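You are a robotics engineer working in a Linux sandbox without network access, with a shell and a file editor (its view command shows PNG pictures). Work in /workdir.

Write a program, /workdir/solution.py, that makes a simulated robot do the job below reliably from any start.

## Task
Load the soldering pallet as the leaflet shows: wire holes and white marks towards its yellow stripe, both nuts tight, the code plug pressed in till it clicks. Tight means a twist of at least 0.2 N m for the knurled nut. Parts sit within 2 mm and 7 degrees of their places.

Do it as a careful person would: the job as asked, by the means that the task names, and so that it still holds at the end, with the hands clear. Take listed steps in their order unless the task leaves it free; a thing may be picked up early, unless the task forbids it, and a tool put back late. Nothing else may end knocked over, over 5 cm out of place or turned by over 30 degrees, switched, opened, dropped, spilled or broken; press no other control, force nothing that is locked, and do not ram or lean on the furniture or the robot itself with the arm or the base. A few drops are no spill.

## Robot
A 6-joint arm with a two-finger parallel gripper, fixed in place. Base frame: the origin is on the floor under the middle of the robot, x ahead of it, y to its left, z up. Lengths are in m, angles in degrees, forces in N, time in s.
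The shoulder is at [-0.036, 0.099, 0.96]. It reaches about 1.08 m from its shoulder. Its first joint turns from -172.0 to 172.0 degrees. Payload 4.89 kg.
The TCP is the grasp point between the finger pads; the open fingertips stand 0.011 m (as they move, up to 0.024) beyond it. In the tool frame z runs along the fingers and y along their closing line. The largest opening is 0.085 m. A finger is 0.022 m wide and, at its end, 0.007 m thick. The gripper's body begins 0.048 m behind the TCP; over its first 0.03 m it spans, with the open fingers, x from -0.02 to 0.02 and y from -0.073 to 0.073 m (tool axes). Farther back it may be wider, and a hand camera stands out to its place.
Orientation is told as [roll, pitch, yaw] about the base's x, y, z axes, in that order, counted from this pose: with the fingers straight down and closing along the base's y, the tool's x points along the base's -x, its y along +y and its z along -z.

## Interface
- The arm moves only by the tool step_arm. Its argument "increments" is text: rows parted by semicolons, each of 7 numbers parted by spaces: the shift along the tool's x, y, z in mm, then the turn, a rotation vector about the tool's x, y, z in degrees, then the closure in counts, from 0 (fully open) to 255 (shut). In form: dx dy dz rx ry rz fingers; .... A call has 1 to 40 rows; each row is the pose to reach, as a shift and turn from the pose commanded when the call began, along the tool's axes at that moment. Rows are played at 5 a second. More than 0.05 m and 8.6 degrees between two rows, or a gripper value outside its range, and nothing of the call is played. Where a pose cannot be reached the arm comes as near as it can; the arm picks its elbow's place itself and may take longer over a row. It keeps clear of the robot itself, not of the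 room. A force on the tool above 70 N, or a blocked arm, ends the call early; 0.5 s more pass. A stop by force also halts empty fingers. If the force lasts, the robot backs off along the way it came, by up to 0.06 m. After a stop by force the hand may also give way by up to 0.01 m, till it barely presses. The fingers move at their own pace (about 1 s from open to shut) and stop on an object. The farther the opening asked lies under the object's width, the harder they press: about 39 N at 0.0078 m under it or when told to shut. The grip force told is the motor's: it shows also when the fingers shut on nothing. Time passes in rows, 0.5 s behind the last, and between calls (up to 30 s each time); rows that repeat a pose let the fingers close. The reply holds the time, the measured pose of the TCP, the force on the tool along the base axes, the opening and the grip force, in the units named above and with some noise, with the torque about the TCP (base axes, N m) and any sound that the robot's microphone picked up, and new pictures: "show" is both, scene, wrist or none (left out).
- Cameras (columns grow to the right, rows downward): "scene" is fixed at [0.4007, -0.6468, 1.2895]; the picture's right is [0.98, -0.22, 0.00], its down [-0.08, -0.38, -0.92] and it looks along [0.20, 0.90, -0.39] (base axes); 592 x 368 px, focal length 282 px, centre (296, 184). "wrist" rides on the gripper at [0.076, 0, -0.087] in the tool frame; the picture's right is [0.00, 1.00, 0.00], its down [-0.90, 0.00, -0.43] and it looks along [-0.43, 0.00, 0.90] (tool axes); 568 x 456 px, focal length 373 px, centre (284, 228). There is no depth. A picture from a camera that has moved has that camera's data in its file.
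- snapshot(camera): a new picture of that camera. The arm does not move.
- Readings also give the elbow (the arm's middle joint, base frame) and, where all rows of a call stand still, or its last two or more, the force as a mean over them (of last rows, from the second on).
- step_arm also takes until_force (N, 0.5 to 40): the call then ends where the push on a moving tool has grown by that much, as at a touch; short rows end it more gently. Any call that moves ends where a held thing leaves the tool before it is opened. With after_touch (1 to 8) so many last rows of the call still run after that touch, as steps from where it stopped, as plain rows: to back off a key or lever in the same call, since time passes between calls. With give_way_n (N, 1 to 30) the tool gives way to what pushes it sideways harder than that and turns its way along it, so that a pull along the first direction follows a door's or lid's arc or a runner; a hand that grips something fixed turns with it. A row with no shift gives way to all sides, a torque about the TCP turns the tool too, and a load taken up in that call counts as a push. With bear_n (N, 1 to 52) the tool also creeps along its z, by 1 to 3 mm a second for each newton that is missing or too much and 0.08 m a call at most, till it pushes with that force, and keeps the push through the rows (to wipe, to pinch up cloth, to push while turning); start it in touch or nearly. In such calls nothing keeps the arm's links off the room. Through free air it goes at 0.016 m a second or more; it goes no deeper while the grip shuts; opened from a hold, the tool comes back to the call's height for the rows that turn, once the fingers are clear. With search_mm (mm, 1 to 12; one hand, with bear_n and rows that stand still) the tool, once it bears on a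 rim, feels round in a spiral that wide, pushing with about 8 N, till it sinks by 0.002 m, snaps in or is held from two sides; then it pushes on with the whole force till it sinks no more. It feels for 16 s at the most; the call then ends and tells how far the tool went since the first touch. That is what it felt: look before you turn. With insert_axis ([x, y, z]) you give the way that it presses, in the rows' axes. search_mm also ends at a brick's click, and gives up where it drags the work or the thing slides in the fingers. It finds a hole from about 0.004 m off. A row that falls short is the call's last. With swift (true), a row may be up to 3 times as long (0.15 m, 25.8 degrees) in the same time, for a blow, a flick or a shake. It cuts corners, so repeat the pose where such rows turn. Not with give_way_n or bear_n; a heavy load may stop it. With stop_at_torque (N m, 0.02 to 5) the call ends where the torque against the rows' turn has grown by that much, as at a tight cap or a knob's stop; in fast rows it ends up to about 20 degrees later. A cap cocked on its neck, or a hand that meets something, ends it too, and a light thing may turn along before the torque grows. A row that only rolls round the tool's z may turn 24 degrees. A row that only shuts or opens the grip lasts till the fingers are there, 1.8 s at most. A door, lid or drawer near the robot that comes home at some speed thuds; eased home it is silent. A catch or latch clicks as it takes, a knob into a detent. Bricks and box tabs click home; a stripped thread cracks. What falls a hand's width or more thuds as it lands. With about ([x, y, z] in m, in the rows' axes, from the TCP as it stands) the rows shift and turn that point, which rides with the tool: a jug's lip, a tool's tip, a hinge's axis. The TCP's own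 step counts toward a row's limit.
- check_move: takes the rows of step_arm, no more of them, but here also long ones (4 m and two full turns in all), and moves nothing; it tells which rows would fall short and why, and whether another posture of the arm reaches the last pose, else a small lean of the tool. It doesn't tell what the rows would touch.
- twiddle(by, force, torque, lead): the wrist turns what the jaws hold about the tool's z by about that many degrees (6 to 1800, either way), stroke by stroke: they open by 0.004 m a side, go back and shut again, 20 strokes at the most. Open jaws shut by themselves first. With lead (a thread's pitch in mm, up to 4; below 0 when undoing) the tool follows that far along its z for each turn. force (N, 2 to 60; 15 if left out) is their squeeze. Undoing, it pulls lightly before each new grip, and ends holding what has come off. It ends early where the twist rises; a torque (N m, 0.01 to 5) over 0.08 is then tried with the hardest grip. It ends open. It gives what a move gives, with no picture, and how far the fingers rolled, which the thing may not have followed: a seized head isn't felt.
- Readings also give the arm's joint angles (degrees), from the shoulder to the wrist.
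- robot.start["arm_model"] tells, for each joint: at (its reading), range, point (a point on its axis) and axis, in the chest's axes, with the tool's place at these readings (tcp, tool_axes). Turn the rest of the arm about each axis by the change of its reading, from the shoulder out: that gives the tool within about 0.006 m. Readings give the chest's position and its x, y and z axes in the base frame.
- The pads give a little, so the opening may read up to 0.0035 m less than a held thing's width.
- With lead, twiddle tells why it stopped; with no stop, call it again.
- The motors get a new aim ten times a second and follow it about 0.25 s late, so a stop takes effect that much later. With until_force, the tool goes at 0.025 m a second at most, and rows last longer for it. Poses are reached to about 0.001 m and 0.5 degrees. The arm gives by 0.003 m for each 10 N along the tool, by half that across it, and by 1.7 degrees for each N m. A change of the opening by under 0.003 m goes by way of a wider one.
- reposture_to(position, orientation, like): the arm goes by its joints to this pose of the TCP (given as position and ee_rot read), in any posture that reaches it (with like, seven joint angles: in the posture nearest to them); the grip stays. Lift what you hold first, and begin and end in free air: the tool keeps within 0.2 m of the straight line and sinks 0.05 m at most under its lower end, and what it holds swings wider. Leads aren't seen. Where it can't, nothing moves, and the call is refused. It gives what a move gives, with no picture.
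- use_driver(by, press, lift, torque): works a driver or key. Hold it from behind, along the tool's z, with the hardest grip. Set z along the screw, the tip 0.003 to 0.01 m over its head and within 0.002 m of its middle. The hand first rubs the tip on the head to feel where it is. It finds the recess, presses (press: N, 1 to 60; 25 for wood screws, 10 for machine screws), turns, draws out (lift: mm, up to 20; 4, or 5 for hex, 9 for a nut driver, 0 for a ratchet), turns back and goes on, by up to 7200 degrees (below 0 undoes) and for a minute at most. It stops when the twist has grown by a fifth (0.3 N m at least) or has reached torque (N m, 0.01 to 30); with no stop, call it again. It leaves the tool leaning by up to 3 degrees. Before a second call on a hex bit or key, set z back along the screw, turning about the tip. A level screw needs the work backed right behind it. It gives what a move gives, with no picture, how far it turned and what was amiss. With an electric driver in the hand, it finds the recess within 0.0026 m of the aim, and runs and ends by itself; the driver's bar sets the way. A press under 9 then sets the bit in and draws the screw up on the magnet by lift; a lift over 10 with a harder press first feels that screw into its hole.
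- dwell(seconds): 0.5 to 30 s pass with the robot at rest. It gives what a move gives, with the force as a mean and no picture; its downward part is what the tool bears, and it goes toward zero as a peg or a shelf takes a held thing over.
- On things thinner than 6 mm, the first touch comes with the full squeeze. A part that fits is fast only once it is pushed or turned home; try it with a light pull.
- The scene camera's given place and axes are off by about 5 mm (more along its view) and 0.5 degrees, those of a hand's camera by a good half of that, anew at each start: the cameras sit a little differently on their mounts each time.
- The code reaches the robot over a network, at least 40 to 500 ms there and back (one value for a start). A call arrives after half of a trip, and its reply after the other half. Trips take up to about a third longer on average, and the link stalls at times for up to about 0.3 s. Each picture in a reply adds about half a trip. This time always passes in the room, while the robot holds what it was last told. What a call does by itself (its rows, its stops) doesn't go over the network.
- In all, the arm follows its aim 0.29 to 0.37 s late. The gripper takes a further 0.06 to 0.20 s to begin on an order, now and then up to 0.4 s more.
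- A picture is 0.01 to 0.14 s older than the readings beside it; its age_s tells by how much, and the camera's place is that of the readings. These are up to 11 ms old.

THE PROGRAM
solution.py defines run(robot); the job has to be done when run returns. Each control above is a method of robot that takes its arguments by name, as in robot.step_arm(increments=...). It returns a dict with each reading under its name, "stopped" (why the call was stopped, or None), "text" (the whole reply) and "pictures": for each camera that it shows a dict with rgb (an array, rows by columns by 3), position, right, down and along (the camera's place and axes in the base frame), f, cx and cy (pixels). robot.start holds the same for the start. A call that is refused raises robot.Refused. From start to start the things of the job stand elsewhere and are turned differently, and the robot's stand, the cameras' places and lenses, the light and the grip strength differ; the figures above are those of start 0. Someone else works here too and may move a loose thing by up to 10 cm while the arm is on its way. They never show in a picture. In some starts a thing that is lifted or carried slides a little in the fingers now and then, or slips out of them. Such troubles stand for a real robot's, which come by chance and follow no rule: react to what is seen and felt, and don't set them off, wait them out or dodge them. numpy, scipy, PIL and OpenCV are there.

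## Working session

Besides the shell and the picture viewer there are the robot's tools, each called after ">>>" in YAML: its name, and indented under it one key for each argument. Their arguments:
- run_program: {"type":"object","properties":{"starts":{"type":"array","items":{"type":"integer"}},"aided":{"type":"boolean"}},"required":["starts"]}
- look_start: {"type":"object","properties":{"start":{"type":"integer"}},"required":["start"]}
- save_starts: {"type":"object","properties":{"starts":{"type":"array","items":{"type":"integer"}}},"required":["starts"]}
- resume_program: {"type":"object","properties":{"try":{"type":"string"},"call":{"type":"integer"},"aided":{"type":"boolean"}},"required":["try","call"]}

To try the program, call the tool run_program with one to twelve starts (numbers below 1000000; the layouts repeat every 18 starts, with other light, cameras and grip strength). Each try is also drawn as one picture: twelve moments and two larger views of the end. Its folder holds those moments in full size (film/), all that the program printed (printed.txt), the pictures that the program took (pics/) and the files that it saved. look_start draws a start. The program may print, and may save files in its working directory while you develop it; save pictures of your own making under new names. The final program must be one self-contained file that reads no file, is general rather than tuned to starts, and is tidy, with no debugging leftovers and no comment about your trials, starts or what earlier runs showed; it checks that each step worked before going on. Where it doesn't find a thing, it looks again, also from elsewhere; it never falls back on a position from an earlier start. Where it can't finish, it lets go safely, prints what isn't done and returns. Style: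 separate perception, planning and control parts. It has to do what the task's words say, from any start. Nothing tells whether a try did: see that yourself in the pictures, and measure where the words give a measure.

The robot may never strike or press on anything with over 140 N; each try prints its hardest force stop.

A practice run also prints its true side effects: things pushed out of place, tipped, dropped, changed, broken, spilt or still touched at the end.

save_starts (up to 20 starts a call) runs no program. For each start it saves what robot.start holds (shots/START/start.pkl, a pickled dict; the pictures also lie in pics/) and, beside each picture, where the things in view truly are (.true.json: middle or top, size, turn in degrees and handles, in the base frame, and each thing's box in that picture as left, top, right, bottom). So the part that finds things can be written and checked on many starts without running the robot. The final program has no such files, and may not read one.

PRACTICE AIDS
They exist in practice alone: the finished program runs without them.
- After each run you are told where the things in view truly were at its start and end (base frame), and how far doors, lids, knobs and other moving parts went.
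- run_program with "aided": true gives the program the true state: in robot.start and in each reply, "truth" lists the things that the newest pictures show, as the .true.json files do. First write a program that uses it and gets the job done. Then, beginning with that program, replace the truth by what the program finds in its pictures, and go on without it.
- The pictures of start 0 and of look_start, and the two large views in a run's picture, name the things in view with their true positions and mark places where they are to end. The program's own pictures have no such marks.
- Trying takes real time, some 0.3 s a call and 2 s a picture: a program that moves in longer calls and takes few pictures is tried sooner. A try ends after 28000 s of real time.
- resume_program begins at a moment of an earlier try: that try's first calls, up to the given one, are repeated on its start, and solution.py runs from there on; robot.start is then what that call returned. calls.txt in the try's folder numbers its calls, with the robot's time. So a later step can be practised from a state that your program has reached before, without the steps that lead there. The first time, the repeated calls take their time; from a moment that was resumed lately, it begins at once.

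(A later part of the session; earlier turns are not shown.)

```bash
cd /workdir; cat dev/src/25_fit.py dev/src/30_survey.py
```

```text
# ---- Fitting a shape to pictures -----------------------------------------------------

# How far a fit may move a thing: along three axes in metres, and about them in degrees.
FREE = (0.02, 0.02, 0.02, 30, 30, 30)
LYING = (0.02, 0.02, 0.02, 1e-3, 1e-3, 30)
STANDING = (0.02, 0.02, 1e-6, 1e-3, 1e-3, 30)
NUDGED = (MM, MM, 1e-6, 1e-3, 1e-3, 0.3)
SUNK = (0.0001, 0.0003, 0.004, 0.05, 0.05, 0.3)
SUNK_OR_SWUNG = (0.0003, 0.0003, 0.004, 0.5, 10, 1)
SLID = (0.004, 0.0003, 0.004, 1, 10, 1)

# Which of those six ways a search may try.
ANYHOW, ON_A_FACE, LEVEL = (1, 1, 1, 1, 1, 1), (1, 1, 1, 0, 0, 1), (1, 1, 0, 0, 0, 1)


@lru_cache
def samples(shape, most):
    """Some of a shape's spots for each paint: columns (x, y, z, 1) and planes scaled by area."""
    spots, groups = shape.spots, {}
    kept = np.random.default_rng(0).permutation(len(spots.points))[:most]
    points = np.c_[spots.points, np.ones(len(spots.points))]
    planes = np.c_[spots.normals, -np.sum(spots.normals * spots.points, axis=1)] * spots.areas[:, None]
    for paint in np.unique(spots.paints[kept]):
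        mine = kept[spots.paints[kept] == paint]
        groups[paint] = points[mine].T.astype(np.float32), planes[mine].T.astype(np.float32)
    return groups


def agreement(shape, poses, views, most=400):
    """For each pose, roughly: the area that looks as the shape would, less the area that doesn't."""
    score, shown, backs = np.zeros(len(poses)), np.zeros(len(poses)), inverse(poses)
    for view in views:
        rows = (inverse(view.pose) @ poses)[:, :3].reshape(-1, 4).astype(np.float32)
        eyes = (backs @ view.pose[:, 3]).astype(np.float32)
        for paint, (points, planes) in samples(shape, most).items():
            local = np.swapaxes((rows @ points).reshape(len(poses), 3, -1), 1, 2)
            weights = np.maximum(eyes @ planes, 0) / np.maximum(local[..., 2], 0.05)
            score += np.sum(weights * view.evidence(paint, view.pixels(local)), axis=1)
            shown += weights.sum(axis=1)
    sunk = TABLE - 1.2 * MM - apply(poses, shape.corners)[..., 2].min(axis=1)
    return score - shown * 0.04 * np.maximum(sunk / MM, 0)


def unhidden(shape, T, points, view, screens):
    """Which of a shape's points the view shows, past the fingers, itself and other things."""
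    world = apply(T, points)
    seen = lookup(view.clear, view.project(world)[None])[0] > 0
    seen[seen] = ~shape.hides(points[seen], apply(inverse(T), view.eye))
    for thing in screens:
        seen[seen] = ~thing.hides(world[seen], view.eye)
    return seen


def coverage(shape, T, views, screens=()):
    """Agreeing less disagreeing area, the area shown, and the area that faces the views."""
    spots, totals = shape.spots, np.zeros(3)
    for view in views:
        facing = np.sum(unit(apply(inverse(T), view.eye) - spots.points) * spots.normals, axis=1)
        weights = np.maximum(facing, 0) * spots.areas
        seen = (facing > 0) & unhidden(shape, T, spots.points, view, screens)
        for paint in np.unique(spots.paints[seen]):
            mine = seen & (spots.paints == paint)
            pixels = view.project(apply(T, spots.points[mine]))
            totals[0] += weights[mine] @ view.evidence(paint, pixels[None])[0]
        totals[1:] += weights[seen].sum(), weights.sum()
    return totals


def climb(shape, poses, views, shift, spin, rounds=14, tries=24, most=400, freedom=ANYHOW):
    """Improves each pose by random steps that shrink. Gives the poses and their scores."""
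    random = np.random.default_rng(0)
    centring = pose(position=shape.middle)
    poses = poses @ centring
    lengths = np.maximum(np.linalg.norm((shape.high - shape.low) * (1 - np.eye(3)), axis=1), 0.02)
    spins = np.radians(spin) * lengths.min() / lengths
    for size in np.geomspace(1, 0.08, rounds):
        steps = random.normal(size=(len(poses), tries, 6)) * size
        steps *= random.random(steps.shape) < 0.6
        steps[:, 0] = 0
        steps[..., :3] *= shift
        steps[..., 3:] = (steps[..., 3:] * spins) @ np.swapaxes(poses[:, :3, :3], 1, 2)
        trials = nudged(np.repeat(poses, tries, axis=0), (steps * freedom).reshape(-1, 6))
        scores = agreement(shape, trials @ inverse(centring), views, most).reshape(len(poses), tries)
        poses = trials.reshape(len(poses), tries, 4, 4)[np.arange(len(poses)), scores.argmax(axis=1)]
    return poses @ inverse(centring), scores.max(axis=1)


@dataclass
class Matches:
    """Points on a shape's edges, each with the line in a picture that it should lie on."""
    view: View
    points: np.ndarray
    normals: np.ndarray
    offsets: np.ndarray
    weights: np.ndarray
    paints: np.ndarray


def match_edges(shape, T, view, reach, screens=()):
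    """Looks for the shape's visible edges within `reach` pixels of where they should be."""
    edges, eye = shape.edges, apply(inverse(T), view.eye)
    facing = np.einsum("nkj,nj->nk", edges.normals, unit(eye - edges.points))
    outline = facing.min(axis=1) < 0.08
    bend = angle(edges.normals[:, 0], edges.normals[:, 1])
    crease = ~outline & (bend > 45)
    kept = (facing.max(axis=1) > 0.08) & (outline | crease | (bend < 1))
    kept &= ~np.isin(edges.paints, ("pin", "table"))
    kept &= ~outline | (bend > 45) | (facing.min(axis=1) > -0.4)
    kept &= unhidden(shape, T, edges.points, view, screens)
    if not kept.any():
        return None
    points, tangents = edges.points[kept], edges.tangents[kept]
    pixels = view.project(apply(T, points))
    along = unit(view.project(apply(T, points + 1e-4 * tangents)) - pixels)
    turned = np.where(facing[kept, 0] >= facing[kept, 1], 1, -1) * np.where(bend[kept] < 1, 0, 1)
    normals = along[:, ::-1] * [-1, 1] * np.where(turned < 0, -1, 1)[:, None]

    steps = np.arange(-reach - 2, reach + 2.1, 0.5)
    lines = pixels[:, None] + steps[:, None] * normals[:, None]
    profile = np.mean([lookup(view.rgb, lines + shift * along[:, None]) for shift in (-1, 0, 1)], axis=0)
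    change = np.linalg.norm((profile[:, 6:-2] - profile[:, 2:-6]) * view.camera.gains, axis=-1)
    inside = np.zeros(lines.shape[:2])
    for paint in np.unique(edges.paints[kept]):
        mine = edges.paints[kept] == paint
        inside[mine] = (view.evidence(paint, lines[mine]) + 1) / 2
    leaving = np.where(crease[kept, None], 0.3 * inside[:, :-8] * inside[:, 8:],
                       np.clip(inside[:, :-8] - inside[:, 8:], 0, 1))
    steps = steps[4:-4]
    peaks = (change == ndimage.maximum_filter1d(change, 3, axis=1)) & (np.abs(steps) < reach)
    strength = peaks * change / (change + 25) * (0.15 + leaving)
    best = np.argmax(strength * np.exp(-0.5 * (steps / reach) ** 2), axis=1).clip(1, len(steps) - 2)
    rows = np.arange(len(best))
    before, at, after = (change[rows, best + i] for i in (-1, 0, 1))
    shift = steps[best] + 0.25 * np.clip((after - before) / (2 * at - before - after + 1e-6), -1, 1)
    return Matches(view, points, normals, np.sum(pixels * normals, axis=1) + shift,
                   strength[rows, best], edges.paints[kept])


def edge_errors(T, matches):
    """Pixel errors, and their change with the pose and with the camera's mount."""
    view, world = matches.view, apply(T, matches.points)
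    local = apply(inverse(view.pose), world)
    errors = matches.offsets - np.sum(view.pixels(local) * matches.normals, axis=1)
    slope = np.c_[matches.normals, -np.sum(matches.normals * local[:, :2], axis=1) / local[:, 2]]
    slope *= view.f / local[:, 2:]
    outer = slope @ view.pose[:3, :3].T
    return errors, np.c_[outer, np.cross(world - T[:3, 3], outer), -slope, -np.cross(local, slope)]


@dataclass
class Fit:
    """A pose, with the share of edges and of area that bear it out."""
    pose: np.ndarray
    edges: float
    area: float
    shown: float
    in_view: float
    merit: float = 0.0

    @property
    def score(self):
        return self.edges + self.area


def refine(shape, T, views, spread=FREE, screens=(), reaches=(5, 3, 2), axes=np.eye(3), calibrate=False):
    """Lays the shape's edges onto those in the views.

    `spread` is how far the pose may be off: along the three axes, and in degrees about
    them. With `calibrate`, the camera's mount is corrected as well."""
    spread = block_diag(axes * spread[:3], axes * np.radians(spread[3:]),
                        np.diag([0.004] * 3 + [0.01] * 3) * calibrate)
    moved, support = np.zeros(12), 0.0
    for reach in reaches:
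        found = [m for m in (match_edges(shape, T, view, reach, screens) for view in views) if m]
        if not found:
            break
        trust = np.concatenate([m.weights for m in found])
        for scale in (0.6 * reach, 0.4 * reach, 0.3 * reach, 0.25 * reach):
            errors, slopes = map(np.concatenate, zip(*[edge_errors(T, m) for m in found]))
            weights = trust / (1 + (errors / scale) ** 2) ** 2
            slopes = slopes @ spread
            step = np.linalg.solve(slopes.T @ (weights[:, None] * slopes) + np.eye(12),
                                   slopes.T @ (weights * errors) - moved)
            moved += step
            step = spread @ step
            T = nudged(T, step[:6])
            if calibrate:
                views[0].camera.mount = views[0].camera.mount @ nudged(pose(), step[6:])
        _, kind, counts = np.unique(np.concatenate([m.paints for m in found]),
                                    return_inverse=True, return_counts=True)
        support = np.average((np.abs(errors) < 1) & (trust > 0.06), weights=counts[kind] ** -0.5)
    score, shown, facing = coverage(shape, T, views, screens)
    return Fit(T, support, score / max(shown, 1e-9), shown, shown / max(facing, 1e-9))


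def resting_turns(shape, up, step=15.0):
    """The rotations with which the shape lies with that direction up, at each heading."""
    headings = np.arange(0, 1 if shape.round and abs(up[2]) == 1 else 360, step)
    return turn(Z, headings) @ turn_onto(up, Z)


def look_alikes(shape, T):
    """The poses in which the bulk of the shape would fill nearly the same space."""
    corners = shape.bulk.corners
    turns, size = [np.eye(3), turn(X, 180.0)], np.ptp(corners, axis=0)
    if not shape.round:
        turns = [R for R in Rotation.create_group("O").as_matrix()
                 if np.abs(np.abs(R) @ size - size).max() < 9 * MM]
    centre = pose(position=corners.mean(axis=0))
    return T @ centre @ pose(np.array(turns)) @ inverse(centre)


def best_apart(shape, poses, scores, count):
    """The best poses that are turned clearly differently from each other."""
    kept = []
    for T in poses[np.argsort(-scores)]:
        if len(kept) < count and all(shape.turn_between(T, other) > 25 for other in kept):
            kept.append(T)
    return np.array(kept)


def rank(shape, poses, views, screens=()):
    """Fits from these first guesses, the likeliest first."""
    fits = [refine(shape, T, views, screens=screens) for T in poses]
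    usual = max(np.median([fit.shown for fit in fits]), 1e-9)
    for fit in fits:
        sunk = max(TABLE - apply(fit.pose, shape.corners)[:, 2].min(),
                   *[thing.depth(apply(fit.pose, shape.spots.points)).max() for thing in screens], 0)
        lying = angle(shape.rests @ fit.pose[:3, :3].T, Z).min() < 5
        fit.merit = (fit.edges + fit.area * min(fit.shown / usual, 1.1) + 0.04 * lying
                     - 0.04 * np.clip(sunk / MM - 1.5, 0, 10))
    return sorted(fits, key=lambda fit: -fit.merit)


def search(shape, point, views, screens, heading):
    """The fits of a shape that lies anyhow close to a point, the likeliest first.

    For a board or the bar, the x axis is taken to lie roughly along the heading."""
    centring = pose(position=-shape.middle)
    guesses, tumbled = [], Rotation.random(150, 0).as_matrix()
    resting = [resting_turns(shape, up) for up in shape.rests]
    if shape in (BOARD, BAR):
        ways = turn_onto(X, heading) @ turn(Z, np.array([0.0] if len(shape.twins) > 1 else [0.0, 180.0]))
        tumbled = np.concatenate([way @ turn(X, np.arange(15.0, 360, 30)) for way in ways])
        resting = [ways @ turn(X, np.degrees(np.arctan2(up[1], up[2]))) for up in shape.rests]
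        guesses = list(pose(np.concatenate(resting), point) @ centring)
    for turns in resting + [tumbled]:
        seeds, scores = climb(shape, pose(turns, point) @ centring, views, 5 * MM, 0, rounds=5, tries=8)
        free = turns is tumbled
        seeds = best_apart(shape, seeds, scores, 8 if free else 2)
        guesses += list(climb(shape, seeds, views, 3 * MM, 15, freedom=ANYHOW if free else ON_A_FACE)[0])
    fits = rank(shape, guesses, views, screens)
    seeds, scores = climb(shape, look_alikes(shape, fits[0].pose), views, 1.5 * MM, 0, rounds=5)
    fits += rank(shape, seeds[np.argsort(-scores)[:4]], views, screens)
    fits = rank(shape, best_apart(shape, np.array([fit.pose for fit in fits]),
                                  np.array([fit.merit for fit in fits]), 4), views, screens)
    if shape.radius > 0.1:
        slides = pose(position=np.arange(-28, 29, 4)[:, None] * MM * X)
        fits[0] = rank(shape, fits[0].pose @ slides, views, screens)[0]
    return fits


# ---- Finding things on the table -----------------------------------------------------

class Grid:
    """Square cells on a part of the table."""
    CELL = 2 * MM

    def __init__(self, low, high):
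        self.low, self.high = np.asarray(low, float), np.asarray(high, float)
        steps = [np.arange(a, b, self.CELL, np.float32) for a, b in zip(low, high)]
        self.cells = np.stack(np.meshgrid(*steps), axis=-1)

    def at(self, layer, points):
        """A layer's values under points."""
        cells = np.round((points[..., :2] - self.low) / self.CELL).astype(int)
        cells = np.clip(cells, 0, np.array(layer.shape[::-1]) - 1)
        return layer[cells[..., 1], cells[..., 0]]

    def footprint(self, outlines, margin):
        """1 in the cells that lie within the margin of any set of points, seen from above."""
        mask = np.zeros(self.cells.shape[:2], np.uint8)
        for points in outlines:
            cells = np.round((points[:, :2] - self.low) / self.CELL).astype(np.int32)
            cv2.fillConvexPoly(mask, cv2.convexHull(cells), 1)
        return cv2.dilate(mask, np.ones((2 * round(margin / self.CELL) + 1,) * 2, np.uint8))


class Chart(Grid):
    """The table from above, pieced together from views."""

    def __init__(self, views, low, high):
        super().__init__(low, high)
        self.views = views

    def layer(self, paints, height):
        """How surely each cell shows one of the paints at that height over the table."""
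        points = np.dstack([self.cells, np.full(self.cells.shape[:2], TABLE + height)])
        total, weight = 0.0, np.float32(0.05)
        for view in self.views:
            pixels = view.project(points).astype(np.float32)
            clear = lookup(view.clear, pixels)
            total += clear * (1 + np.max([view.evidence(p, pixels) for p in paints], axis=0)) / 2
            weight += clear
        return total / weight

    def patches(self, layer, size, rim, step, count, apart=0.75):
        """Level poses of the rectangles that stand out most from a rim around them."""
        inner, outer = (tuple(int(round(side / self.CELL)) | 1 for side in sides)
                        for sides in (size, np.add(size, 2 * rim)))
        side = int(np.hypot(*layer.shape))
        found = []
        for heading in np.arange(0, 180, step):
            warp = cv2.getRotationMatrix2D(np.array(layer.shape[::-1]) / 2, heading, 1)
            warp[:, 2] += (side - np.array(layer.shape[::-1])) / 2
            turned = cv2.warpAffine(layer, warp, (side, side))
            core, whole = (cv2.boxFilter(turned, -1, box, normalize=False) for box in (inner, outer))
            score = core / np.prod(inner) - 0.8 * (whole - core) / (np.prod(outer) - np.prod(inner))
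            peaks = np.argwhere((score == cv2.dilate(score, np.ones((7, 7)))) & (score > 0.15))
            cells = np.c_[peaks[:, ::-1], np.ones(len(peaks))] @ cv2.invertAffineTransform(warp).T
            found += [(score[tuple(peak)], heading, self.low + self.CELL * cell)
                      for peak, cell in zip(peaks, cells)]
        kept = []
        for _, heading, place in sorted(found, key=lambda item: -item[0]):
            T = pose(turn(Z, heading), [*place, TABLE])
            if all(np.any(np.abs((inverse(other) @ T)[:2, 3]) > apart * np.asarray(size)) for other in kept):
                kept.append(T)
            if len(kept) == count:
                break
        return kept


def piece_areas(mask):
    """For each cell of a mask, the number of cells in the connected piece that it belongs to."""
    pieces = ndimage.label(mask)[0]
    return np.bincount(pieces.ravel(), mask.ravel())[pieces]


def near(things, point, reach):
    return [thing for thing in things
            if np.linalg.norm(thing.centre - point) < thing.shape.radius + reach]


def best_views(views, point, count):
    """The nearest views that have the point well inside the picture."""
    around = 14 * np.array([[[0, 0], [1, 1], [1, -1], [-1, 1], [-1, -1]]])
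    showing = [view for view in views if lookup(view.clear, view.project(point) + around).all()]
    return sorted(showing, key=lambda view: np.linalg.norm(view.eye - point))[:count]


def stand(shape, seeds, views, shift=8 * MM, spin=10, screens=()):
    """The best fit of a shape that stands on the table, from rough poses."""
    seeds, scores = climb(shape, np.array(seeds), views, shift, spin, most=1500, freedom=LEVEL)
    return refine(shape, seeds[np.argmax(scores)], views, STANDING, screens)


def find_standing(shape, chart, screens=(), area=1):
    """The fit of a large thing that stands on the table, within that area; or None."""
    paints = np.unique(shape.spots.paints[shape.spots.areas > 1e-5])
    layer, size = chart.layer(paints, shape.bulk.high) * area, np.ptp(shape.bulk.outline, axis=0)
    places = [T for T in chart.patches(layer, size, 10 * MM, 6, 8, apart=0.15)
              if all(thing.depth(T[None, :3, 3] + 2 * MM * Z) < 0 for thing in screens)]
    fits = [stand(shape, [T, T @ pose(turn(Z, 180.0))], chart.views, screens=screens)
            for T in places[:4]]
    return max((fit for fit in fits if fit.score > 0.5), key=lambda fit: fit.score, default=None)


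def find_leaflet(views, point):
    """The leaflet that leans away from the robot behind a point of the table."""
    offsets = np.array(list(product(np.arange(0.08, 0.3, 0.02), np.arange(-0.12, 0.13, 0.04), [0])))
    seeds = pose(turn(Z, -90.0), [*point[:2], TABLE] + offsets)
    seeds = seeds[np.argsort(-agreement(LEAFLET, seeds, views))[:4]]
    return Thing(LEAFLET, stand(LEAFLET, seeds, views, 15 * MM, 4).pose)


@dataclass
class Sign:
    """How a part shows on the chart: a patch of its paints, at one of some heights."""
    paints: tuple
    heights: tuple
    size: tuple
    rim: float
    step: float = 180       # between the headings that are tried


SIGNS = {BAR: Sign(("metal",), (0.012, 0.025), (0.272, 0.016), 0.01, 2),
         BOARD: Sign(("green", "gold"), (0.014, 0.003), (0.046, 0.064), 0.008, 10),
         NUT: Sign(("gold",), (0.01, 0.024), (0.02, 0.02), 0.012),
         TERMINAL: Sign(("green",), (0.012,), (0.014, 0.014), 0.014),
         RELAY: Sign(("blue", "near blue"), (0.012,), (0.016, 0.016), 0.014),
         PLUG: Sign(("red",), (0.022,), (0.012, 0.012), 0.014)}


def unexplained(shape, chart, known, anywhere):
    """The cells where a part's colour isn't due to a known thing.

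    With `anywhere`, only the leaflets and the parts of the same kind count."""
    def explains(thing, prism):
        if prism.paint not in SIGNS[shape].paints or prism.sphere[1] < 7 * MM:
            return prism.paint == "sheet"
        return thing.shape is shape or not (anywhere or thing.shape is BOARD and prism.flat)

    return 1 - chart.footprint([apply(thing.pose, prism.corners) for thing in known
                                for prism in thing.shape.prisms if explains(thing, prism)], 4 * MM)


def likely_places(shape, chart, area, count, known, anywhere):
    """Rough poses of the patches that look most like a part."""
    sign, places = SIGNS[shape], []
    for height in sign.heights:
        layer = chart.layer(sign.paints, height) * area
        if shape is BOARD:
            bars = chart.footprint([thing.corners for thing in known if thing.shape is BAR], 6 * MM)
            layer = np.where(bars, cv2.morphologyEx(layer, cv2.MORPH_CLOSE, np.ones((15, 15))), layer)
        if sign.size[0] < 0.03 and not anywhere:
            large = piece_areas(layer > 0.45) * chart.CELL ** 2 > 1400 * MM ** 2
            layer *= ~ndimage.binary_dilation(large, iterations=3)
        places += [shifted(T, height * Z)
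                   for T in chart.patches(layer, sign.size, sign.rim, sign.step, count)]
    return places


def find_parts(shape, chart, count, known, decoys=(), anywhere=False):
    """Up to `count` parts of one kind that are neither known already nor known to be decoys."""
    sign, area, found = SIGNS[shape], unexplained(shape, chart, known, anywhere), []

    def apart(point, things, by):
        return all(np.linalg.norm(point - thing.centre) > by for thing in things if thing.shape is shape)

    for T in likely_places(shape, chart, area, count + 2, known, anywhere):
        point, views = T[:3, 3], best_views(chart.views, T[:3, 3], 9 if shape is BAR else 4)
        if views and apart(point, found, min(sign.size[1], 0.03)):
            fit = search(shape, point, views, near(known, point, shape.radius + 0.03), T[:3, 0])[0]
            found.append(Thing(shape, fit.pose, fit.merit))
    kept = []
    for thing in sorted(found, key=lambda thing: -thing.merit):
        if (thing.merit > 0.8 and chart.at(area, thing.centre) and apart(thing.centre, decoys, 6 * MM)
                and apart(thing.centre, known + kept, 0.7 * min(sign.size))):
            kept.append(thing)
    return kept[:count]


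class Surface:
    """A level surface that parts may be set down on, from a mask of its free cells."""

    def __init__(self, grid, free, height):
        self.grid = grid
        self.room = cv2.distanceTransform(np.pad(free, 1), cv2.DIST_L2, 5)[1:-1, 1:-1] * grid.CELL
        spots = grid.cells[::5, ::5][self.room[::5, ::5] > 0.025]
        self.spots = np.c_[spots, np.full(len(spots), height)]

    def space(self, points):
        """How far points are from the nearest thing, seen from above."""
        return self.grid.at(self.room, points)


class Tabletop(Grid):
    """How far the table reaches, and where it is bare."""

    def __init__(self, chart):
        super().__init__(chart.low, chart.high)
        layer = blur(chart.layer(("table",), 0.0), 2)
        areas = piece_areas(layer > 0.85)
        cells = self.cells[areas >= 0.15 * areas.max()]
        corners = np.array(list(product(*zip(cells.min(axis=0), cells.max(axis=0)))))
        self.extent = self.footprint([corners], 6 * MM)
        self.bare = (layer > 0.5) & self.extent

    def free_surfaces(self, things):
        """The bare table between the things, and the free tops of the two blocks."""
        corners = np.vstack([thing.corners for thing in things])
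        levels = [(TABLE, self.bare & self.footprint([corners[corners[:, 2] < TABLE + 4 * MM]], 0))]
        levels += [(thing.corners[:, 2].max(), self.footprint([thing.corners], 12 * MM))
                   for thing in things if thing.shape in BLOCKS]
        surfaces = []
        for height, free in levels:
            higher = [thing.corners for thing in things if thing.corners[:, 2].max() > height + 0.5 * MM]
            surfaces.append(Surface(self, free & (1 - self.footprint(higher, 0)), height))
        return surfaces
```

```bash
cd /workdir; cat dev/src/35_scene.py dev/src/20_view.py
```

```text
# ---- Checking on things --------------------------------------------------------------

def still_there(thing, views, screens, within=6 * MM):
    """False if the views deny that a thing is where it was."""
    fit = refine(thing.shape, thing.pose, views, STANDING, screens)
    moved = np.linalg.norm(apply(fit.pose, thing.shape.middle) - thing.centre)
    return fit.in_view < 0.2 or fit.score > 0.6 and moved < within


def laid_flat(shape, fit, views, screens):
    """The fit, turned onto the nearest face if it looks just as well so."""
    up = shape.nearest_rest(fit.pose)
    if angle(up, Z) > 8:
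        return fit
    flat = turned(fit.pose, turn_onto(up, Z), apply(fit.pose, shape.middle))
    flat = refine(shape, flat, views, LYING, screens)
    flat.merit = fit.merit
    return flat if flat.score > fit.score - 0.05 else fit


def toppled(part):
    """The pose that a leaning part will fall into."""
    corners = part.corners
    foot = corners[corners[:, 2] < corners[:, 2].min() + 0.5 * MM].mean(axis=0)
    return turned(part.pose, turn_onto(part.shape.nearest_rest(part.pose), Z), foot)


def identify(thing, views, screens):
    """The fit of a part in close views, or None; and by how much it beats other ways to lie."""
    shape = thing.shape
    best, *others = search(shape, thing.centre, views, screens, thing.pose[:3, 0])
    lead = best.merit - max([fit.merit for fit in others
                             if shape.turn_between(fit.pose, best.pose) > 25], default=0)
    if best.edges < 0.55 or best.merit < 1.05:
        return None, lead
    return laid_flat(shape, best, views, screens), lead


def find_in_hand(held, view):
    """The fit, in the tool frame, of a part that may have slid between the pads.

    One view hardly shows how far off the part is. So the part is taken to have slid straight
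    down, unless that looks wrong and another slide looks right."""
    shape, tool = held.shape, view.tool

    def best(seeds, count, spread, axes):
        order = np.argsort(-agreement(shape, tool @ seeds, [view]))
        fits = [refine(shape, tool @ T, [view], spread, axes=axes)
                for T in [held.pose, *seeds[order[:4 * count:4]]]]
        for fit in fits:
            fit.pose = inverse(tool) @ fit.pose
            moved = np.linalg.norm(apply(fit.pose, shape.corners) - held.corners, axis=1).mean()
            fit.merit = fit.score - 0.12 * ramp(moved, 0, 3 * MM)
        return max(fits, key=lambda fit: fit.merit)

    down = unit(-tool[2, :3] * [1, 0, 1])
    sunk = best(shifted(held.pose, np.arange(-3, 16, 0.5)[:, None] * MM * down), 2,
                SUNK if shape.radius < 0.03 else SUNK_OR_SWUNG, tool[:3, :3] @ turn_onto(Z, down))
    if sunk.edges > 0.6 or shape is PLUG:
        return sunk
    pivot = pose(position=fingertip(view.gap) * Z)
    slides = np.array(list(product(np.arange(-7.5, 8, 1.5) * MM, [0], np.arange(-3, 13, 1.5) * MM,
                                   np.arange(-42, 43, 6.0))))
    seeds = pivot @ pose(turn(Y, slides[:, 3]), slides[:, :3]) @ inverse(pivot) @ held.pose
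    slid = best(seeds, 6, SLID, tool[:3, :3])
    return slid if slid.edges > 0.75 and slid.merit > sunk.merit + 0.35 else sunk


def seen_in_place(place, pallet, views, screens):
    """The fit of a part that the views show in its place, the right way round; else None.

    A single view tells only whether it sits where it should."""
    shape, goal = place.shape, place.on(pallet)
    if len(views) == 1:
        fit = refine(shape, goal, views, STANDING, screens)
        there = fit.edges > 0.55 and fit.in_view > 0.2 and distance(fit.pose, goal) < 1.3 * MM
        return fit if there else None
    guesses = [goal]
    if shape.round:
        guesses += [shifted(goal, share * place.entry * Z) for share in (0.3, 0.6)]
    elif len(shape.twins) == 1:
        guesses.append(goal @ pose(turn(Z, 180.0)))
    fit = max((refine(shape, T, views, screens=screens) for T in guesses), key=lambda fit: fit.score)
    return fit if fit.edges > 0.4 and place.takes(fit.pose, pallet) else None


class Scene:
    """What is known about the things on the table."""

    def __init__(self):
        self.pallet = self.table = None
        self.leaflets, self.loose, self.decoys, self.loaded = [], [], [], {}

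    @property
    def things(self):
        return [self.pallet] * bool(self.pallet) + self.leaflets + self.loose + [*self.loaded.values()]

    def without(self, thing):
        return [other for other in self.things if other is not thing]

    def screens(self, thing):
        return near(self.without(thing), thing.centre, thing.shape.radius + 0.04)

    def parts(self, shape):
        return [thing for thing in self.loose if thing.shape is shape]

    def open_places(self, shape):
        return [place for place in PLACES if place.shape is shape and place not in self.loaded]

    def missing(self, shape):
        return len(self.open_places(shape)) - len(self.parts(shape))

    def lying_on(self, thing):
        """The loose parts that lie on a thing."""
        return [other for other in near(self.loose, thing.centre, thing.shape.radius)
                if other.shape in SIGNS and other.centre[2] > thing.centre[2] - 2 * MM
                and other.lies_on(thing)]

    def lying_in(self, place):
        return self.lying_on(Thing(place.shape, place.on(self.pallet)))

    def exposed_near(self, point):
        """The filled places near a point that no other loaded part covers."""
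        return [place for place, part in self.loaded.items()
                if np.linalg.norm((part.centre - point)[:2]) < part.shape.radius + 0.06
                and not any(other.centre[2] > part.centre[2] and other.lies_on(part)
                            for other in self.loaded.values())]

    def discard(self, part):
        """Drops a part that isn't there. If pictures had suggested it, they won't do so again."""
        self.loose.remove(part)
        self.decoys += [part] if part.merit else []

    def load(self, place, part):
        """Notes a part as being in its place. A nut or the plug keeps the height that it has."""
        goal = place.on(self.pallet)
        part.pose = shifted(goal, place.shape.round * (part.pose[2, 3] - goal[2, 3]) * Z)
        self.loose.remove(part)
        self.loaded[place] = part

    def unload(self, place):
        self.loose.append(self.loaded.pop(place))

    def height_over(self, place):
        """How far the part in a place is above its seat."""
        return self.loaded[place].pose[2, 3] - place.on(self.pallet)[2, 3]

    def move_pallet(self, T):
        for thing in self.loaded.values():
            thing.pose = T @ inverse(self.pallet.pose) @ thing.pose
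        self.pallet.pose = T

    def take_stock(self, views, anywhere=False):
        """Drops the things that the views no longer show, and adds those that they do."""
        middle = self.pallet.pose[:2, 3]
        self.table = self.table or Tabletop(Chart(views, middle - [0.34, 0.58], middle + [0.22, 0.42]))
        chart = Chart(views, self.table.low, self.table.high)
        for thing in list(self.loose):
            showing = best_views(views, thing.centre, 4 if thing.shape.radius < 0.05 else 9)
            if len(showing) > 1 and not still_there(thing, showing, self.screens(thing)):
                self.loose.remove(thing)
        sheets = [apply(leaflet.pose, LEAFLET.bulk.corners) for leaflet in self.leaflets]
        area = self.table.extent & (1 - chart.footprint(sheets, 4 * MM))
        for shape in FURNISHINGS:
            if not self.parts(shape):
                fit = find_standing(shape, chart, self.things, area)
                self.loose += [Thing(shape, fit.pose)] if fit else []
        for shape in SIGNS:
            if self.missing(shape) > 0:
                self.loose += find_parts(shape, chart, self.missing(shape), self.things, self.decoys,
                                         anywhere)


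# ======================================================================================
# Perception
# ======================================================================================

def ramp(values, zero, one):
    return np.clip((values - zero) / (one - zero), 0, 1)


def blur(image, sigma):
    return cv2.GaussianBlur(image, (0, 0), sigma)


def chroma(rgb):
    """Colour without brightness as complex numbers: the angle is hue, the size saturation."""
    red, green, blue = np.moveaxis(rgb, -1, 0)
    return (((red - green) / 2 ** 0.5 + 1j * (red + green - 2 * blue) / 6 ** 0.5)
            / (rgb.mean(axis=-1) + 8)).astype(np.complex64)


def lookup(image, pixels, outside=0):
    """The picture's values at pixel places (n, m, 2)."""
    return cv2.remap(image, np.ascontiguousarray(pixels, np.float32), None, cv2.INTER_LINEAR,
                     borderValue=outside)


@dataclass
class Camera:
    """What has been learned about the hand camera: its mount and its colour cast."""
    mount: np.ndarray = field(default_factory=CAMERA_MOUNT.copy)
    gains: np.ndarray = field(default_factory=lambda: np.ones(3, np.float32))
    table_light: float = 120.0

    def balance(self, rgb):
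        """Sets the gains so that the table, the commonest warm grey, has no colour."""
        colours = blur(rgb.astype(np.float32), 2)[::3, ::3].reshape(-1, 3)
        colours = colours[(colours.min(axis=1) > 40) & (colours.max(axis=1) < 235)]
        tints = chroma(colours)
        counts, xs, ys = np.histogram2d(tints.real, tints.imag, 60, [[-0.3, 0.3], [-0.2, 0.4]])
        counts = ndimage.gaussian_filter(counts, 1.2)
        peaks = np.argwhere((counts == ndimage.maximum_filter(counts, 5))
                            & (counts > 0.3 * counts.max()))
        i, j = peaks[np.argmax(peaks[:, 1])]
        alike = np.abs(tints - complex(xs[i] + 0.005, ys[j] + 0.005)) < 0.03
        table = np.median(colours[alike], axis=0)
        self.gains, self.table_light = (table.mean() / table).astype(np.float32), table.mean()


def relative_light(rgb, clear, usual):
    """Brightness, as a share of that of the table nearby."""
    light = blur(rgb.mean(axis=-1), 0.6)
    table = ((np.abs(chroma(blur(rgb, 2))) < 0.035) * clear * (light > 25)).astype(np.float32)
    sums = cv2.resize(np.dstack([table * light, table]), None, fx=1 / 8, fy=1 / 8,
                      interpolation=cv2.INTER_AREA)
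    sums = blur(sums, 4) + 0.1 * sums.mean(axis=(0, 1)) + [1e-3 * usual, 1e-3]
    return light / cv2.resize((sums[..., 0] / sums[..., 1]).astype(np.float32), light.shape[::-1])


def classify(view):
    """For each paint: how surely each pixel of the view shows it, from 0 to 1."""
    rgb = view.rgb.astype(np.float32) * view.camera.gains
    tint, light = chroma(blur(rgb, 0.7)), relative_light(rgb, view.clear, view.camera.table_light)
    strength = np.abs(tint)
    reach = (view.eye[2] - TABLE - 0.015) / max(-view.pose[2, 2], 0.6)

    def hue(middle, width, weak, strong):
        off = np.abs(np.angle(tint * np.complex64(np.exp(-1j * np.radians(middle))), deg=True))
        return ramp(off, width + 6, width - 6) * ramp(strength, weak, strong)

    def filtered(image, operation, size):
        """A morphological filter whose window has that size on the table."""
        side = int(np.clip(size * view.f / reach, 3, 120)) | 1
        return cv2.morphologyEx(image, operation, np.ones((side, side), np.uint8))

    # White, grey and black look a little blue beside the warm table.
    neutral = ramp(-chroma(blur(rgb, 1.2)).imag, 0.025, 0.065) * ramp(strength, 0.34, 0.22)
    black = ramp(light, 0.9, 0.6) * np.maximum(
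        neutral, ramp(light, 0.35, 0.2) * ramp(strength, 0.34, 0.22))
    green, blue = hue(185, 48, 0.08, 0.24), hue(-107, 25, 0.18, 0.42)

    needed = 0.48 - 0.25 * ramp(light, 0.7, 1.2)
    red = hue(18, 26, 0.65 * needed, 1.35 * needed)

    needed = 0.3 + 0.12 * ramp(light, 1.0, 0.5) - 0.15 * ramp(light, 1.2, 1.8)
    gold = hue(82, 26, needed - 0.12, needed + 0.12)
    glare = ramp(view.rgb[..., 0].astype(np.float32), 225, 245)
    sheen = neutral * ramp(light, 1.15, 1.35) * filtered(gold, cv2.MORPH_DILATE, 16 * MM)

    ridge = ramp(light / (filtered(light, cv2.MORPH_OPEN, 32 * MM) + 0.02), 1.05, 1.25)
    narrow = 1 - filtered(neutral, cv2.MORPH_OPEN, 32 * MM)

    greenness = np.maximum(-tint.real, 0)
    greenness_around = filtered(greenness, cv2.MORPH_CLOSE, 7 * MM)
    return {
        "green": green, "blue": blue, "red": red, "black": black,
        "gold": np.maximum(gold, 0.7 * np.maximum(glare, sheen)),
        "brown": hue(36, 26, 0.08, 0.18) * ramp(strength, 0.7, 0.55),
        "near blue": neutral * filtered(blue, cv2.MORPH_DILATE, 12 * MM),
        "hole": ramp(light / (filtered(light, cv2.MORPH_CLOSE, 10 * MM) + 0.02), 0.85, 0.55),
        "bore": (ramp(greenness / (greenness_around + 0.01), 0.85, 0.55)
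                 * ramp(greenness_around, 0.12, 0.24)),
        "grey": neutral * ramp(light, 0.2, 0.45),
        "white": neutral * ramp(light, 0.5, 0.9),
        "metal": neutral * np.maximum(ridge, narrow) * ramp(light, 0.4, 0.7),
        "shank": 0.5 - 0.5 * red,
        "rest": np.maximum(black, 0.5 * green),
        "table": (1 - neutral) * (1 - 0.5 * ramp(strength, 0.1, 0.2)),
        "sheet": 0.6 - 0.6 * (1 - neutral) * ramp(strength, 0.2, 0.1),
        "pin": np.float32(0.5)}


class View:
    """A picture of the hand camera, with the tool pose that it was taken from."""

    def __init__(self, picture, tool, gap, camera):
        self.camera, self.tool, self.gap, self.f = camera, tool, gap, float(picture["f"])
        self.centre = float(picture["cx"]) - 0.5, float(picture["cy"]) - 0.5
        self.rgb = np.ascontiguousarray(picture["rgb"], np.uint8)

    @property
    def pose(self):
        return self.tool @ self.camera.mount

    @property
    def eye(self):
        return self.pose[:3, 3]

    def pixels(self, local):
        """Where points given in the camera's frame appear."""
        scale = self.f / np.maximum(local[..., 2], 0.01)
        return np.stack([local[..., i] * scale + self.centre[i] for i in (0, 1)], axis=-1)

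    def project(self, points):
        return self.pixels(apply(inverse(self.pose), points))

    @cached_property
    def clear(self):
        """1 where the fingers are not in the way."""
        mask = np.ones(self.rgb.shape[:2], np.uint8)
        knuckles = [(np.array([-0.02, side * 0.04 - 0.035, -0.07]),
                     np.array([0.02, side * 0.04 + 0.035, -0.045])) for side in (-1, 1)]
        for low, high in finger_boxes(self.gap) + knuckles:
            corners = np.array(list(product(*zip(low, high))))
            pixels = self.pixels(apply(inverse(self.camera.mount), corners))
            cv2.fillConvexPoly(mask, cv2.convexHull(np.round(pixels).astype(np.int32)), 0)
        return cv2.erode(mask, np.ones((7, 7), np.uint8), borderValue=0)

    @cached_property
    def _paints(self):
        """A byte for each paint and pixel; 128 says nothing."""
        return {name: (128.5 + (254 * sure - 127) * self.clear).astype(np.uint8)
                for name, sure in classify(self).items()}

    def evidence(self, paint, pixels):
        """From -1 to 1: what the picture says for that paint at pixel places (n, m, 2)."""
        return (lookup(self._paints[paint], pixels, 128).astype(np.float32) - 128) / 127
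```

```bash
cd /workdir; grep -n -E "twiddle|truth|proof|started|!!" runs/013_start4/log.txt | cut -c1-260 | head -70; tail -30 runs/013_start4/printed.txt | cut -c1-200
```

```text
118:   701 !! Setback: the fingers didn't close on the knurled nut as they should.
129:   776    truth [('bar', 0.435, 0.773, 90.0, 0), ('nut', 0.558, 0.796, -64.0, 0)]
133:   791   started True
134:   791    truth [('bar', 0.435, 0.773, 90.0, 0), ('nut', 0.559, 0.79, -17.0, 0)]
136:   857   twiddle 1596 z 75.0 roll 146  F[-0.6, -0.1, -0.4] gap 38.6 None fingers rolled: 880.0 | strokes: 6
137:   857    truth [('bar', 0.435, 0.773, 90.0, 0), ('nut', 0.559, 0.787, -176.0, 0)]
145:   902    truth [('bar', 0.435, 0.773, 90.0, 0), ('nut', 0.559, 0.787, -176.0, 0), ('nut', 0.311, 0.796, 98.0, 0)]
149:   919   started True
150:   919    truth [('bar', 0.435, 0.773, 90.0, 0), ('nut', 0.559, 0.787, -176.0, 0), ('nut', 0.311, 0.79, 145.0, 0)]
152:   984   twiddle 1588 z 74.8 roll 147  F[-0.1, -0.2, -0.4] gap 38.6 None fingers rolled: 890.0 | strokes: 6
153:   984    truth [('bar', 0.435, 0.773, 90.0, 0), ('nut', 0.559, 0.787, -176.0, 0), ('nut', 0.311, 0.787, -24.0, 0)]
158:  1071   twiddle 720 z 72.8 roll -2  F[0.5, 0.7, 0.6] gap 38.2 None fingers rolled: 720.0 | strokes: 6
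159:  1071    truth [('bar', 0.435, 0.773, 90.0, 0), ('nut', 0.559, 0.787, -176.0, 0), ('nut', 0.311, 0.785, -26.0, 0)]
160:  1128   twiddle 720 z 72.5 roll -2  F[0.2, -0.2, -0.3] gap 38.2 None fingers rolled: 720.0 | strokes: 6
161:  1128    truth [('bar', 0.434, 0.772, 90.0, 1), ('nut', 0.559, 0.787, -177.0, 0), ('nut', 0.311, 0.784, -145.0, 0)]
162:  1190   twiddle 720 z 72.5 roll -2  F[0.1, 0.4, 0.8] gap 38.8 None fingers rolled: 720.0 | strokes: 6
163:  1190    truth [('bar', 0.434, 0.772, 90.0, 1), ('nut', 0.559, 0.787, -177.0, 0), ('nut', 0.311, 0.784, -152.0, 0)]
164:  1250   twiddle 720 z 72.4 roll -2  F[-0.8, 0.5, -0.3] gap 39.5 None fingers rolled: 720.0 | strokes: 6
165:  1250    truth [('bar', 0.434, 0.772, 90.0, 1), ('nut', 0.559, 0.787, -177.0, 0), ('nut', 0.311, 0.784, -157.0, 0)]
166:  1254 !! Setback: the nut doesn't get tight.
171:  1348   twiddle 720 z 70.3 roll 115  F[-0.3, -0.4, 0.3] gap 39.1 None fingers rolled: 720.0 | strokes: 5
172:  1348    truth [('bar', 0.434, 0.772, 90.0, 1), ('nut', 0.559, 0.787, -177.0, 0), ('nut', 0.311, 0.784, -162.0, 0)]
173:  1407   twiddle 720 z 68.1 roll 114  F[0.6, 0.6, -0.8] gap 39.6 None fingers rolled: 720.0 | strokes: 5
174:  1407    truth [('bar', 0.434, 0.772, 90.0, 1), ('nut', 0.559, 0.787, -177.0, 0), ('nut', 0.311, 0.784, -165.0, 0)]
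175:  1468   twiddle 720 z 68.5 roll 113  F[0.4, -0.7, -0.8] gap 38.5 None fingers rolled: 720.0 | strokes: 5
176:  1468    truth [('bar', 0.434, 0.772, 89.0, 1), ('nut', 0.559, 0.787, -177.0, 0), ('nut', 0.311, 0.784, -169.0, 0)]
177:  1528   twiddle 720 z 69.0 roll 112  F[1.2, -0.3, -0.4] gap 38.5 None fingers rolled: 720.0 | strokes: 5
178:  1528    truth [('bar', 0.434, 0.772, 89.0, 1), ('nut', 0.559, 0.787, -177.0, 0), ('nut', 0.311, 0.784, -174.0, 0)]
179:  1532 !! Setback: the nut doesn't get tight.
184:  1626   twiddle 720 z 67.8 roll 108  F[-0.9, 0.4, -0.3] gap 39.0 None fingers rolled: 720.0 | strokes: 5
185:  1626    truth [('bar', 0.434, 0.772, 89.0, 1), ('nut', 0.559, 0.787, -177.0, 0), ('nut', 0.311, 0.784, -177.0, 0)]
186:  1697   twiddle 720 z 67.9 roll 32  F[0.4, -0.1, -0.1] gap 39.3 None fingers rolled: 704.0 | strokes: 6
187:  1697    truth [('bar', 0.434, 0.772, 89.0, 1), ('nut', 0.559, 0.787, -177.0, 0), ('nut', 0.311, 0.784, 180.0, 0)]
188:  1759   twiddle 720 z 68.3 roll 32  F[-0.2, -0.3, 0.1] gap 38.7 None fingers rolled: 720.0 | strokes: 6
189:  1759    truth [('bar', 0.434, 0.772, 89.0, 1), ('nut', 0.559, 0.787, -178.0, 0), ('nut', 0.311, 0.784, 177.0, 0)]
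190:  1830   twiddle 720 z 68.2 roll 31  F[0.1, -0.4, 0.1] gap 38.7 None fingers rolled: 720.0 | strokes: 7
191:  1830    truth [('bar', 0.434, 0.772, 89.0, 1), ('nut', 0.559, 0.787, -178.0, 0), ('nut', 0.311, 0.784, 175.0, 0)]
192:  1834 !! Setback: the nut doesn't get tight.
197:  1923   twiddle 720 z 68.5 roll 116  F[0.4, -0.4, -0.3] gap 40.4 None fingers rolled: 720.0 | strokes: 5
198:  1923    truth [('bar', 0.434, 0.772, 89.0, 1), ('nut', 0.559, 0.787, -178.0, 0), ('nut', 0.311, 0.784, 173.0, 0)]
199:  1987   twiddle 720 z 68.2 roll 117  F[0.1, -0.6, 0.2] gap 38.7 None fingers rolled: 720.0 | strokes: 6
200:  1987    truth [('bar', 0.434, 0.772, 88.0, 1), ('nut', 0.559, 0.787, -178.0, 0), ('nut', 0.311, 0.784, 170.0, 0)]
201:  2047   twiddle 720 z 68.1 roll 115  F[0.4, -0.3, -0.5] gap 38.7 None fingers rolled: 720.0 | strokes: 5
202:  2047    truth [('bar', 0.434, 0.772, 88.0, 1), ('nut', 0.559, 0.787, -178.0, 0), ('nut', 0.311, 0.784, 168.0, 0)]
203:  2107   twiddle 720 z 68.0 roll 115  F[0.1, -0.1, 0.6] gap 38.7 None fingers rolled: 720.0 | strokes: 5
204:  2107    truth [('bar', 0.434, 0.772, 88.0, 1), ('nut', 0.559, 0.787, -178.0, 0), ('nut', 0.311, 0.784, 167.0, 0)]
205:  2112 !! Setback: the nut doesn't get tight.
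210:  2207   twiddle 720 z 67.8 roll 104  F[-1.0, -1.0, -0.4] gap 38.1 None fingers rolled: 720.0 | strokes: 5
211:  2207    truth [('bar', 0.434, 0.772, 88.0, 1), ('nut', 0.559, 0.787, -178.0, 0), ('nut', 0.311, 0.784, 165.0, 0)]
212:  2266   twiddle 720 z 67.8 roll 103  F[-0.3, -0.9, 1.1] gap 38.1 None fingers rolled: 720.0 | strokes: 5
213:  2266    truth [('bar', 0.434, 0.772, 88.0, 1), ('nut', 0.559, 0.787, -179.0, 0), ('nut', 0.311, 0.784, 163.0, 0)]
214:  2327   twiddle 720 z 67.7 roll 102  F[-0.4, -0.2, -0.7] gap 38.9 None fingers rolled: 720.0 | strokes: 5
215:  2327    truth [('bar', 0.434, 0.772, 87.0, 1), ('nut', 0.559, 0.787, -179.0, 0), ('nut', 0.311, 0.784, 160.0, 0)]
216:  2386   twiddle 720 z 69.4 roll 101  F[0.2, 0.0, 0.0] gap 38.9 None fingers rolled: 720.0 | strokes: 5
217:  2386    truth [('bar', 0.434, 0.772, 87.0, 1), ('nut', 0.559, 0.787, -179.0, 0), ('nut', 0.311, 0.784, 158.0, 0)]
218:  2390 !! Setback: the nut doesn't get tight.
220:  2419 !! Setback: the pallet wasn't found.
222:  2448 !! Setback: the pallet wasn't found.
224:  2478 !! Setback: the pallet wasn't found.
226:  2508 !! Setback: the pallet wasn't found.
228:  2538 !! Setback: the pallet wasn't found.
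230:  2567 !! Setback: the pallet wasn't found.
231:  2569 !! Not done: a code plug is not in its place; a nut is not tight; a nut is not tight.
234:  2583    truth [('bar', 0.434, 0.772, 87.0, 1), ('nut', 0.559, 0.787, -179.0, 0)]
235:  2593    proof turned 14.7 torque 0.02>-0.01 grip 21 None
236:  2594    truth [('bar', 0.434, 0.772, 87.0, 1), ('nut', 0.559, 0.787, 180.0, 0)]
238:  2608    truth [('bar', 0.434, 0.772, 87.0, 1), ('nut', 0.559, 0.787, 180.0, 0), ('nut', 0.311, 0.784, 159.0, 0)]
240:  2618    proof turned 10.6 torque 0.00>-0.05 grip 20 stopped in row 22: the torque grew by the amount asked; the commanded pose is now the measured one
241:  2619    truth [('bar', 0.434, 0.772, 87.0, 1), ('nut', 0.559, 0.787, 180.0, 0), ('nut', 0.311, 0.784, 158.0, 0)]
242:  2622 !! cpu 120 s, 238 views, 203 MB
701 Setback: the fingers didn't close on the knurled nut as they should.
1254 Setback: the nut doesn't get tight.
1532 Setback: the nut doesn't get tight.
1834 Setback: the nut doesn't get tight.
2112 Setback: the nut doesn't get tight.
2390 Setback: the nut doesn't get tight.
2419 Setback: the pallet wasn't found.
2448 Setback: the pallet wasn't found.
2478 Setback: the pallet wasn't found.
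2508 Setback: the pallet wasn't found.
2538 Setback: the pallet wasn't found.
2567 Setback: the pallet wasn't found.
2569 Not done: a code plug is not in its place; a nut is not tight; a nut is not tight.
2622 cpu 120 s, 238 views, 203 MB
```

```bash
cd /workdir; grep -n -E "twiddle|truth|proof|started|!!|weigh" runs/013_start0/log.txt | cut -c1-260 | head -50; ls runs/013_start0
```

```text
140:   922    truth [('bar', 0.386, 0.773, 90.0, 0), ('nut', 0.51, 0.796, 111.0, 0)]
141:   924   weigh -0.7 roll -148 off(-0.8 -0.1 10.4) [-0.2 0.1 0.1] F[-0.8, -0.3, -0.5] gap 25.5
143:   937   weigh -5.5 roll 164 off(-0.4 0.1 4.3) [-0.4 -0.2 47.9] F[0.4, -0.1, -6.6] gap 25.5
144:   938   started True
145:   938    truth [('bar', 0.386, 0.773, 90.0, 0), ('nut', 0.509, 0.79, 157.0, 0)]
147:  1004   twiddle 1596 z 76.0 roll 154  F[0.3, 0.1, -0.1] gap 38.6 None fingers rolled: 890.0 | strokes: 6
148:  1004    truth [('bar', 0.386, 0.773, 90.0, 0), ('nut', 0.509, 0.787, -15.0, 0)]
158:  1056    truth [('bar', 0.386, 0.773, 90.0, 0), ('nut', 0.261, 0.796, 36.0, 1), ('nut', 0.509, 0.787, -15.0, 0)]
159:  1058   weigh -0.6 roll -138 off(0.5 0.5 10.9) [-0.4 0.3 -0.2] F[-0.9, 0.3, -0.5] gap 25.8
161:  1072   weigh -6.0 roll 167 off(-0.1 -0.4 4.1) [-0.6 -0.2 55.9] F[0.4, 0.7, -6.4] gap 25.2
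162:  1073   started True
163:  1073    truth [('bar', 0.386, 0.773, 90.0, 0), ('nut', 0.261, 0.79, 98.0, 0), ('nut', 0.509, 0.787, -15.0, 0)]
165:  1138   twiddle 1604 z 74.7 roll 146  F[1.1, 0.2, 0.3] gap 38.4 None fingers rolled: 880.0 | strokes: 6
166:  1138    truth [('bar', 0.386, 0.773, 90.0, 0), ('nut', 0.261, 0.787, -60.0, 0), ('nut', 0.509, 0.787, -15.0, 0)]
171:  1223   twiddle 715 z 73.3 roll -11  F[0.0, -0.1, 0.0] gap 38.5 None fingers rolled: 715.0 | strokes: 6
172:  1223    truth [('bar', 0.386, 0.773, 90.0, 0), ('nut', 0.261, 0.785, -53.0, 0), ('nut', 0.509, 0.787, -15.0, 0)]
173:  1281   twiddle 720 z 71.6 roll 60  F[-0.1, -1.1, -0.5] gap 39.5 the twist at the wrist rose to the torque asked fo fingers rolled: 525.0 | strokes: 5
174:  1281    truth [('bar', 0.386, 0.772, 90.0, 1), ('nut', 0.261, 0.784, 148.0, 0), ('nut', 0.509, 0.787, -15.0, 0)]
175:  1368   twiddle 720 z 69.9 roll 124  F[0.2, 0.8, -0.5] gap 38.1 the twist at the wrist rose to the torque asked fo fingers rolled: 660.0 | strokes: 8
176:  1368    truth [('bar', 0.386, 0.772, 90.0, 0), ('nut', 0.509, 0.785, -17.0, 0)]
177:  1403   twiddle 720 z 71.4 roll -59  F[-0.4, 0.0, -0.5] gap 38.7 the twist at the wrist rose to the torque asked fo fingers rolled: 1.0 | strokes: 2
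178:  1403    truth [('bar', 0.386, 0.772, 90.0, 0), ('nut', 0.261, 0.784, 148.0, 0), ('nut', 0.509, 0.785, -18.0, 0)]
195:  1499 !! The pallet is loaded.
196:  1516    truth [('bar', 0.386, 0.772, 90.0, 0), ('nut', 0.509, 0.785, -17.0, 0)]
198:  1525    proof turned 6.5 torque -0.03>0.01 grip 38 stopped in row 15: the torque grew by the amount asked; the commanded pose is now the measured one
199:  1526    truth [('bar', 0.386, 0.772, 90.0, 0), ('nut', 0.509, 0.785, -18.0, 0)]
200:  1542    truth [('bar', 0.386, 0.772, 90.0, 0), ('nut', 0.261, 0.784, 148.0, 0), ('nut', 0.509, 0.785, -18.0, 0)]
202:  1550    proof turned 5.8 torque -0.05>-0.14 grip 38 stopped in row 13: the torque grew by the amount asked; the commanded pose is now the measured one
203:  1551    truth [('bar', 0.386, 0.772, 90.0, 0), ('nut', 0.261, 0.784, 148.0, 0), ('nut', 0.509, 0.785, -18.0, 0)]
204:  1554 !! cpu 98 s, 160 views, 203 MB
calls.txt
film
film.png
log.txt
pics
printed.txt
solution.py
views.pkl
```

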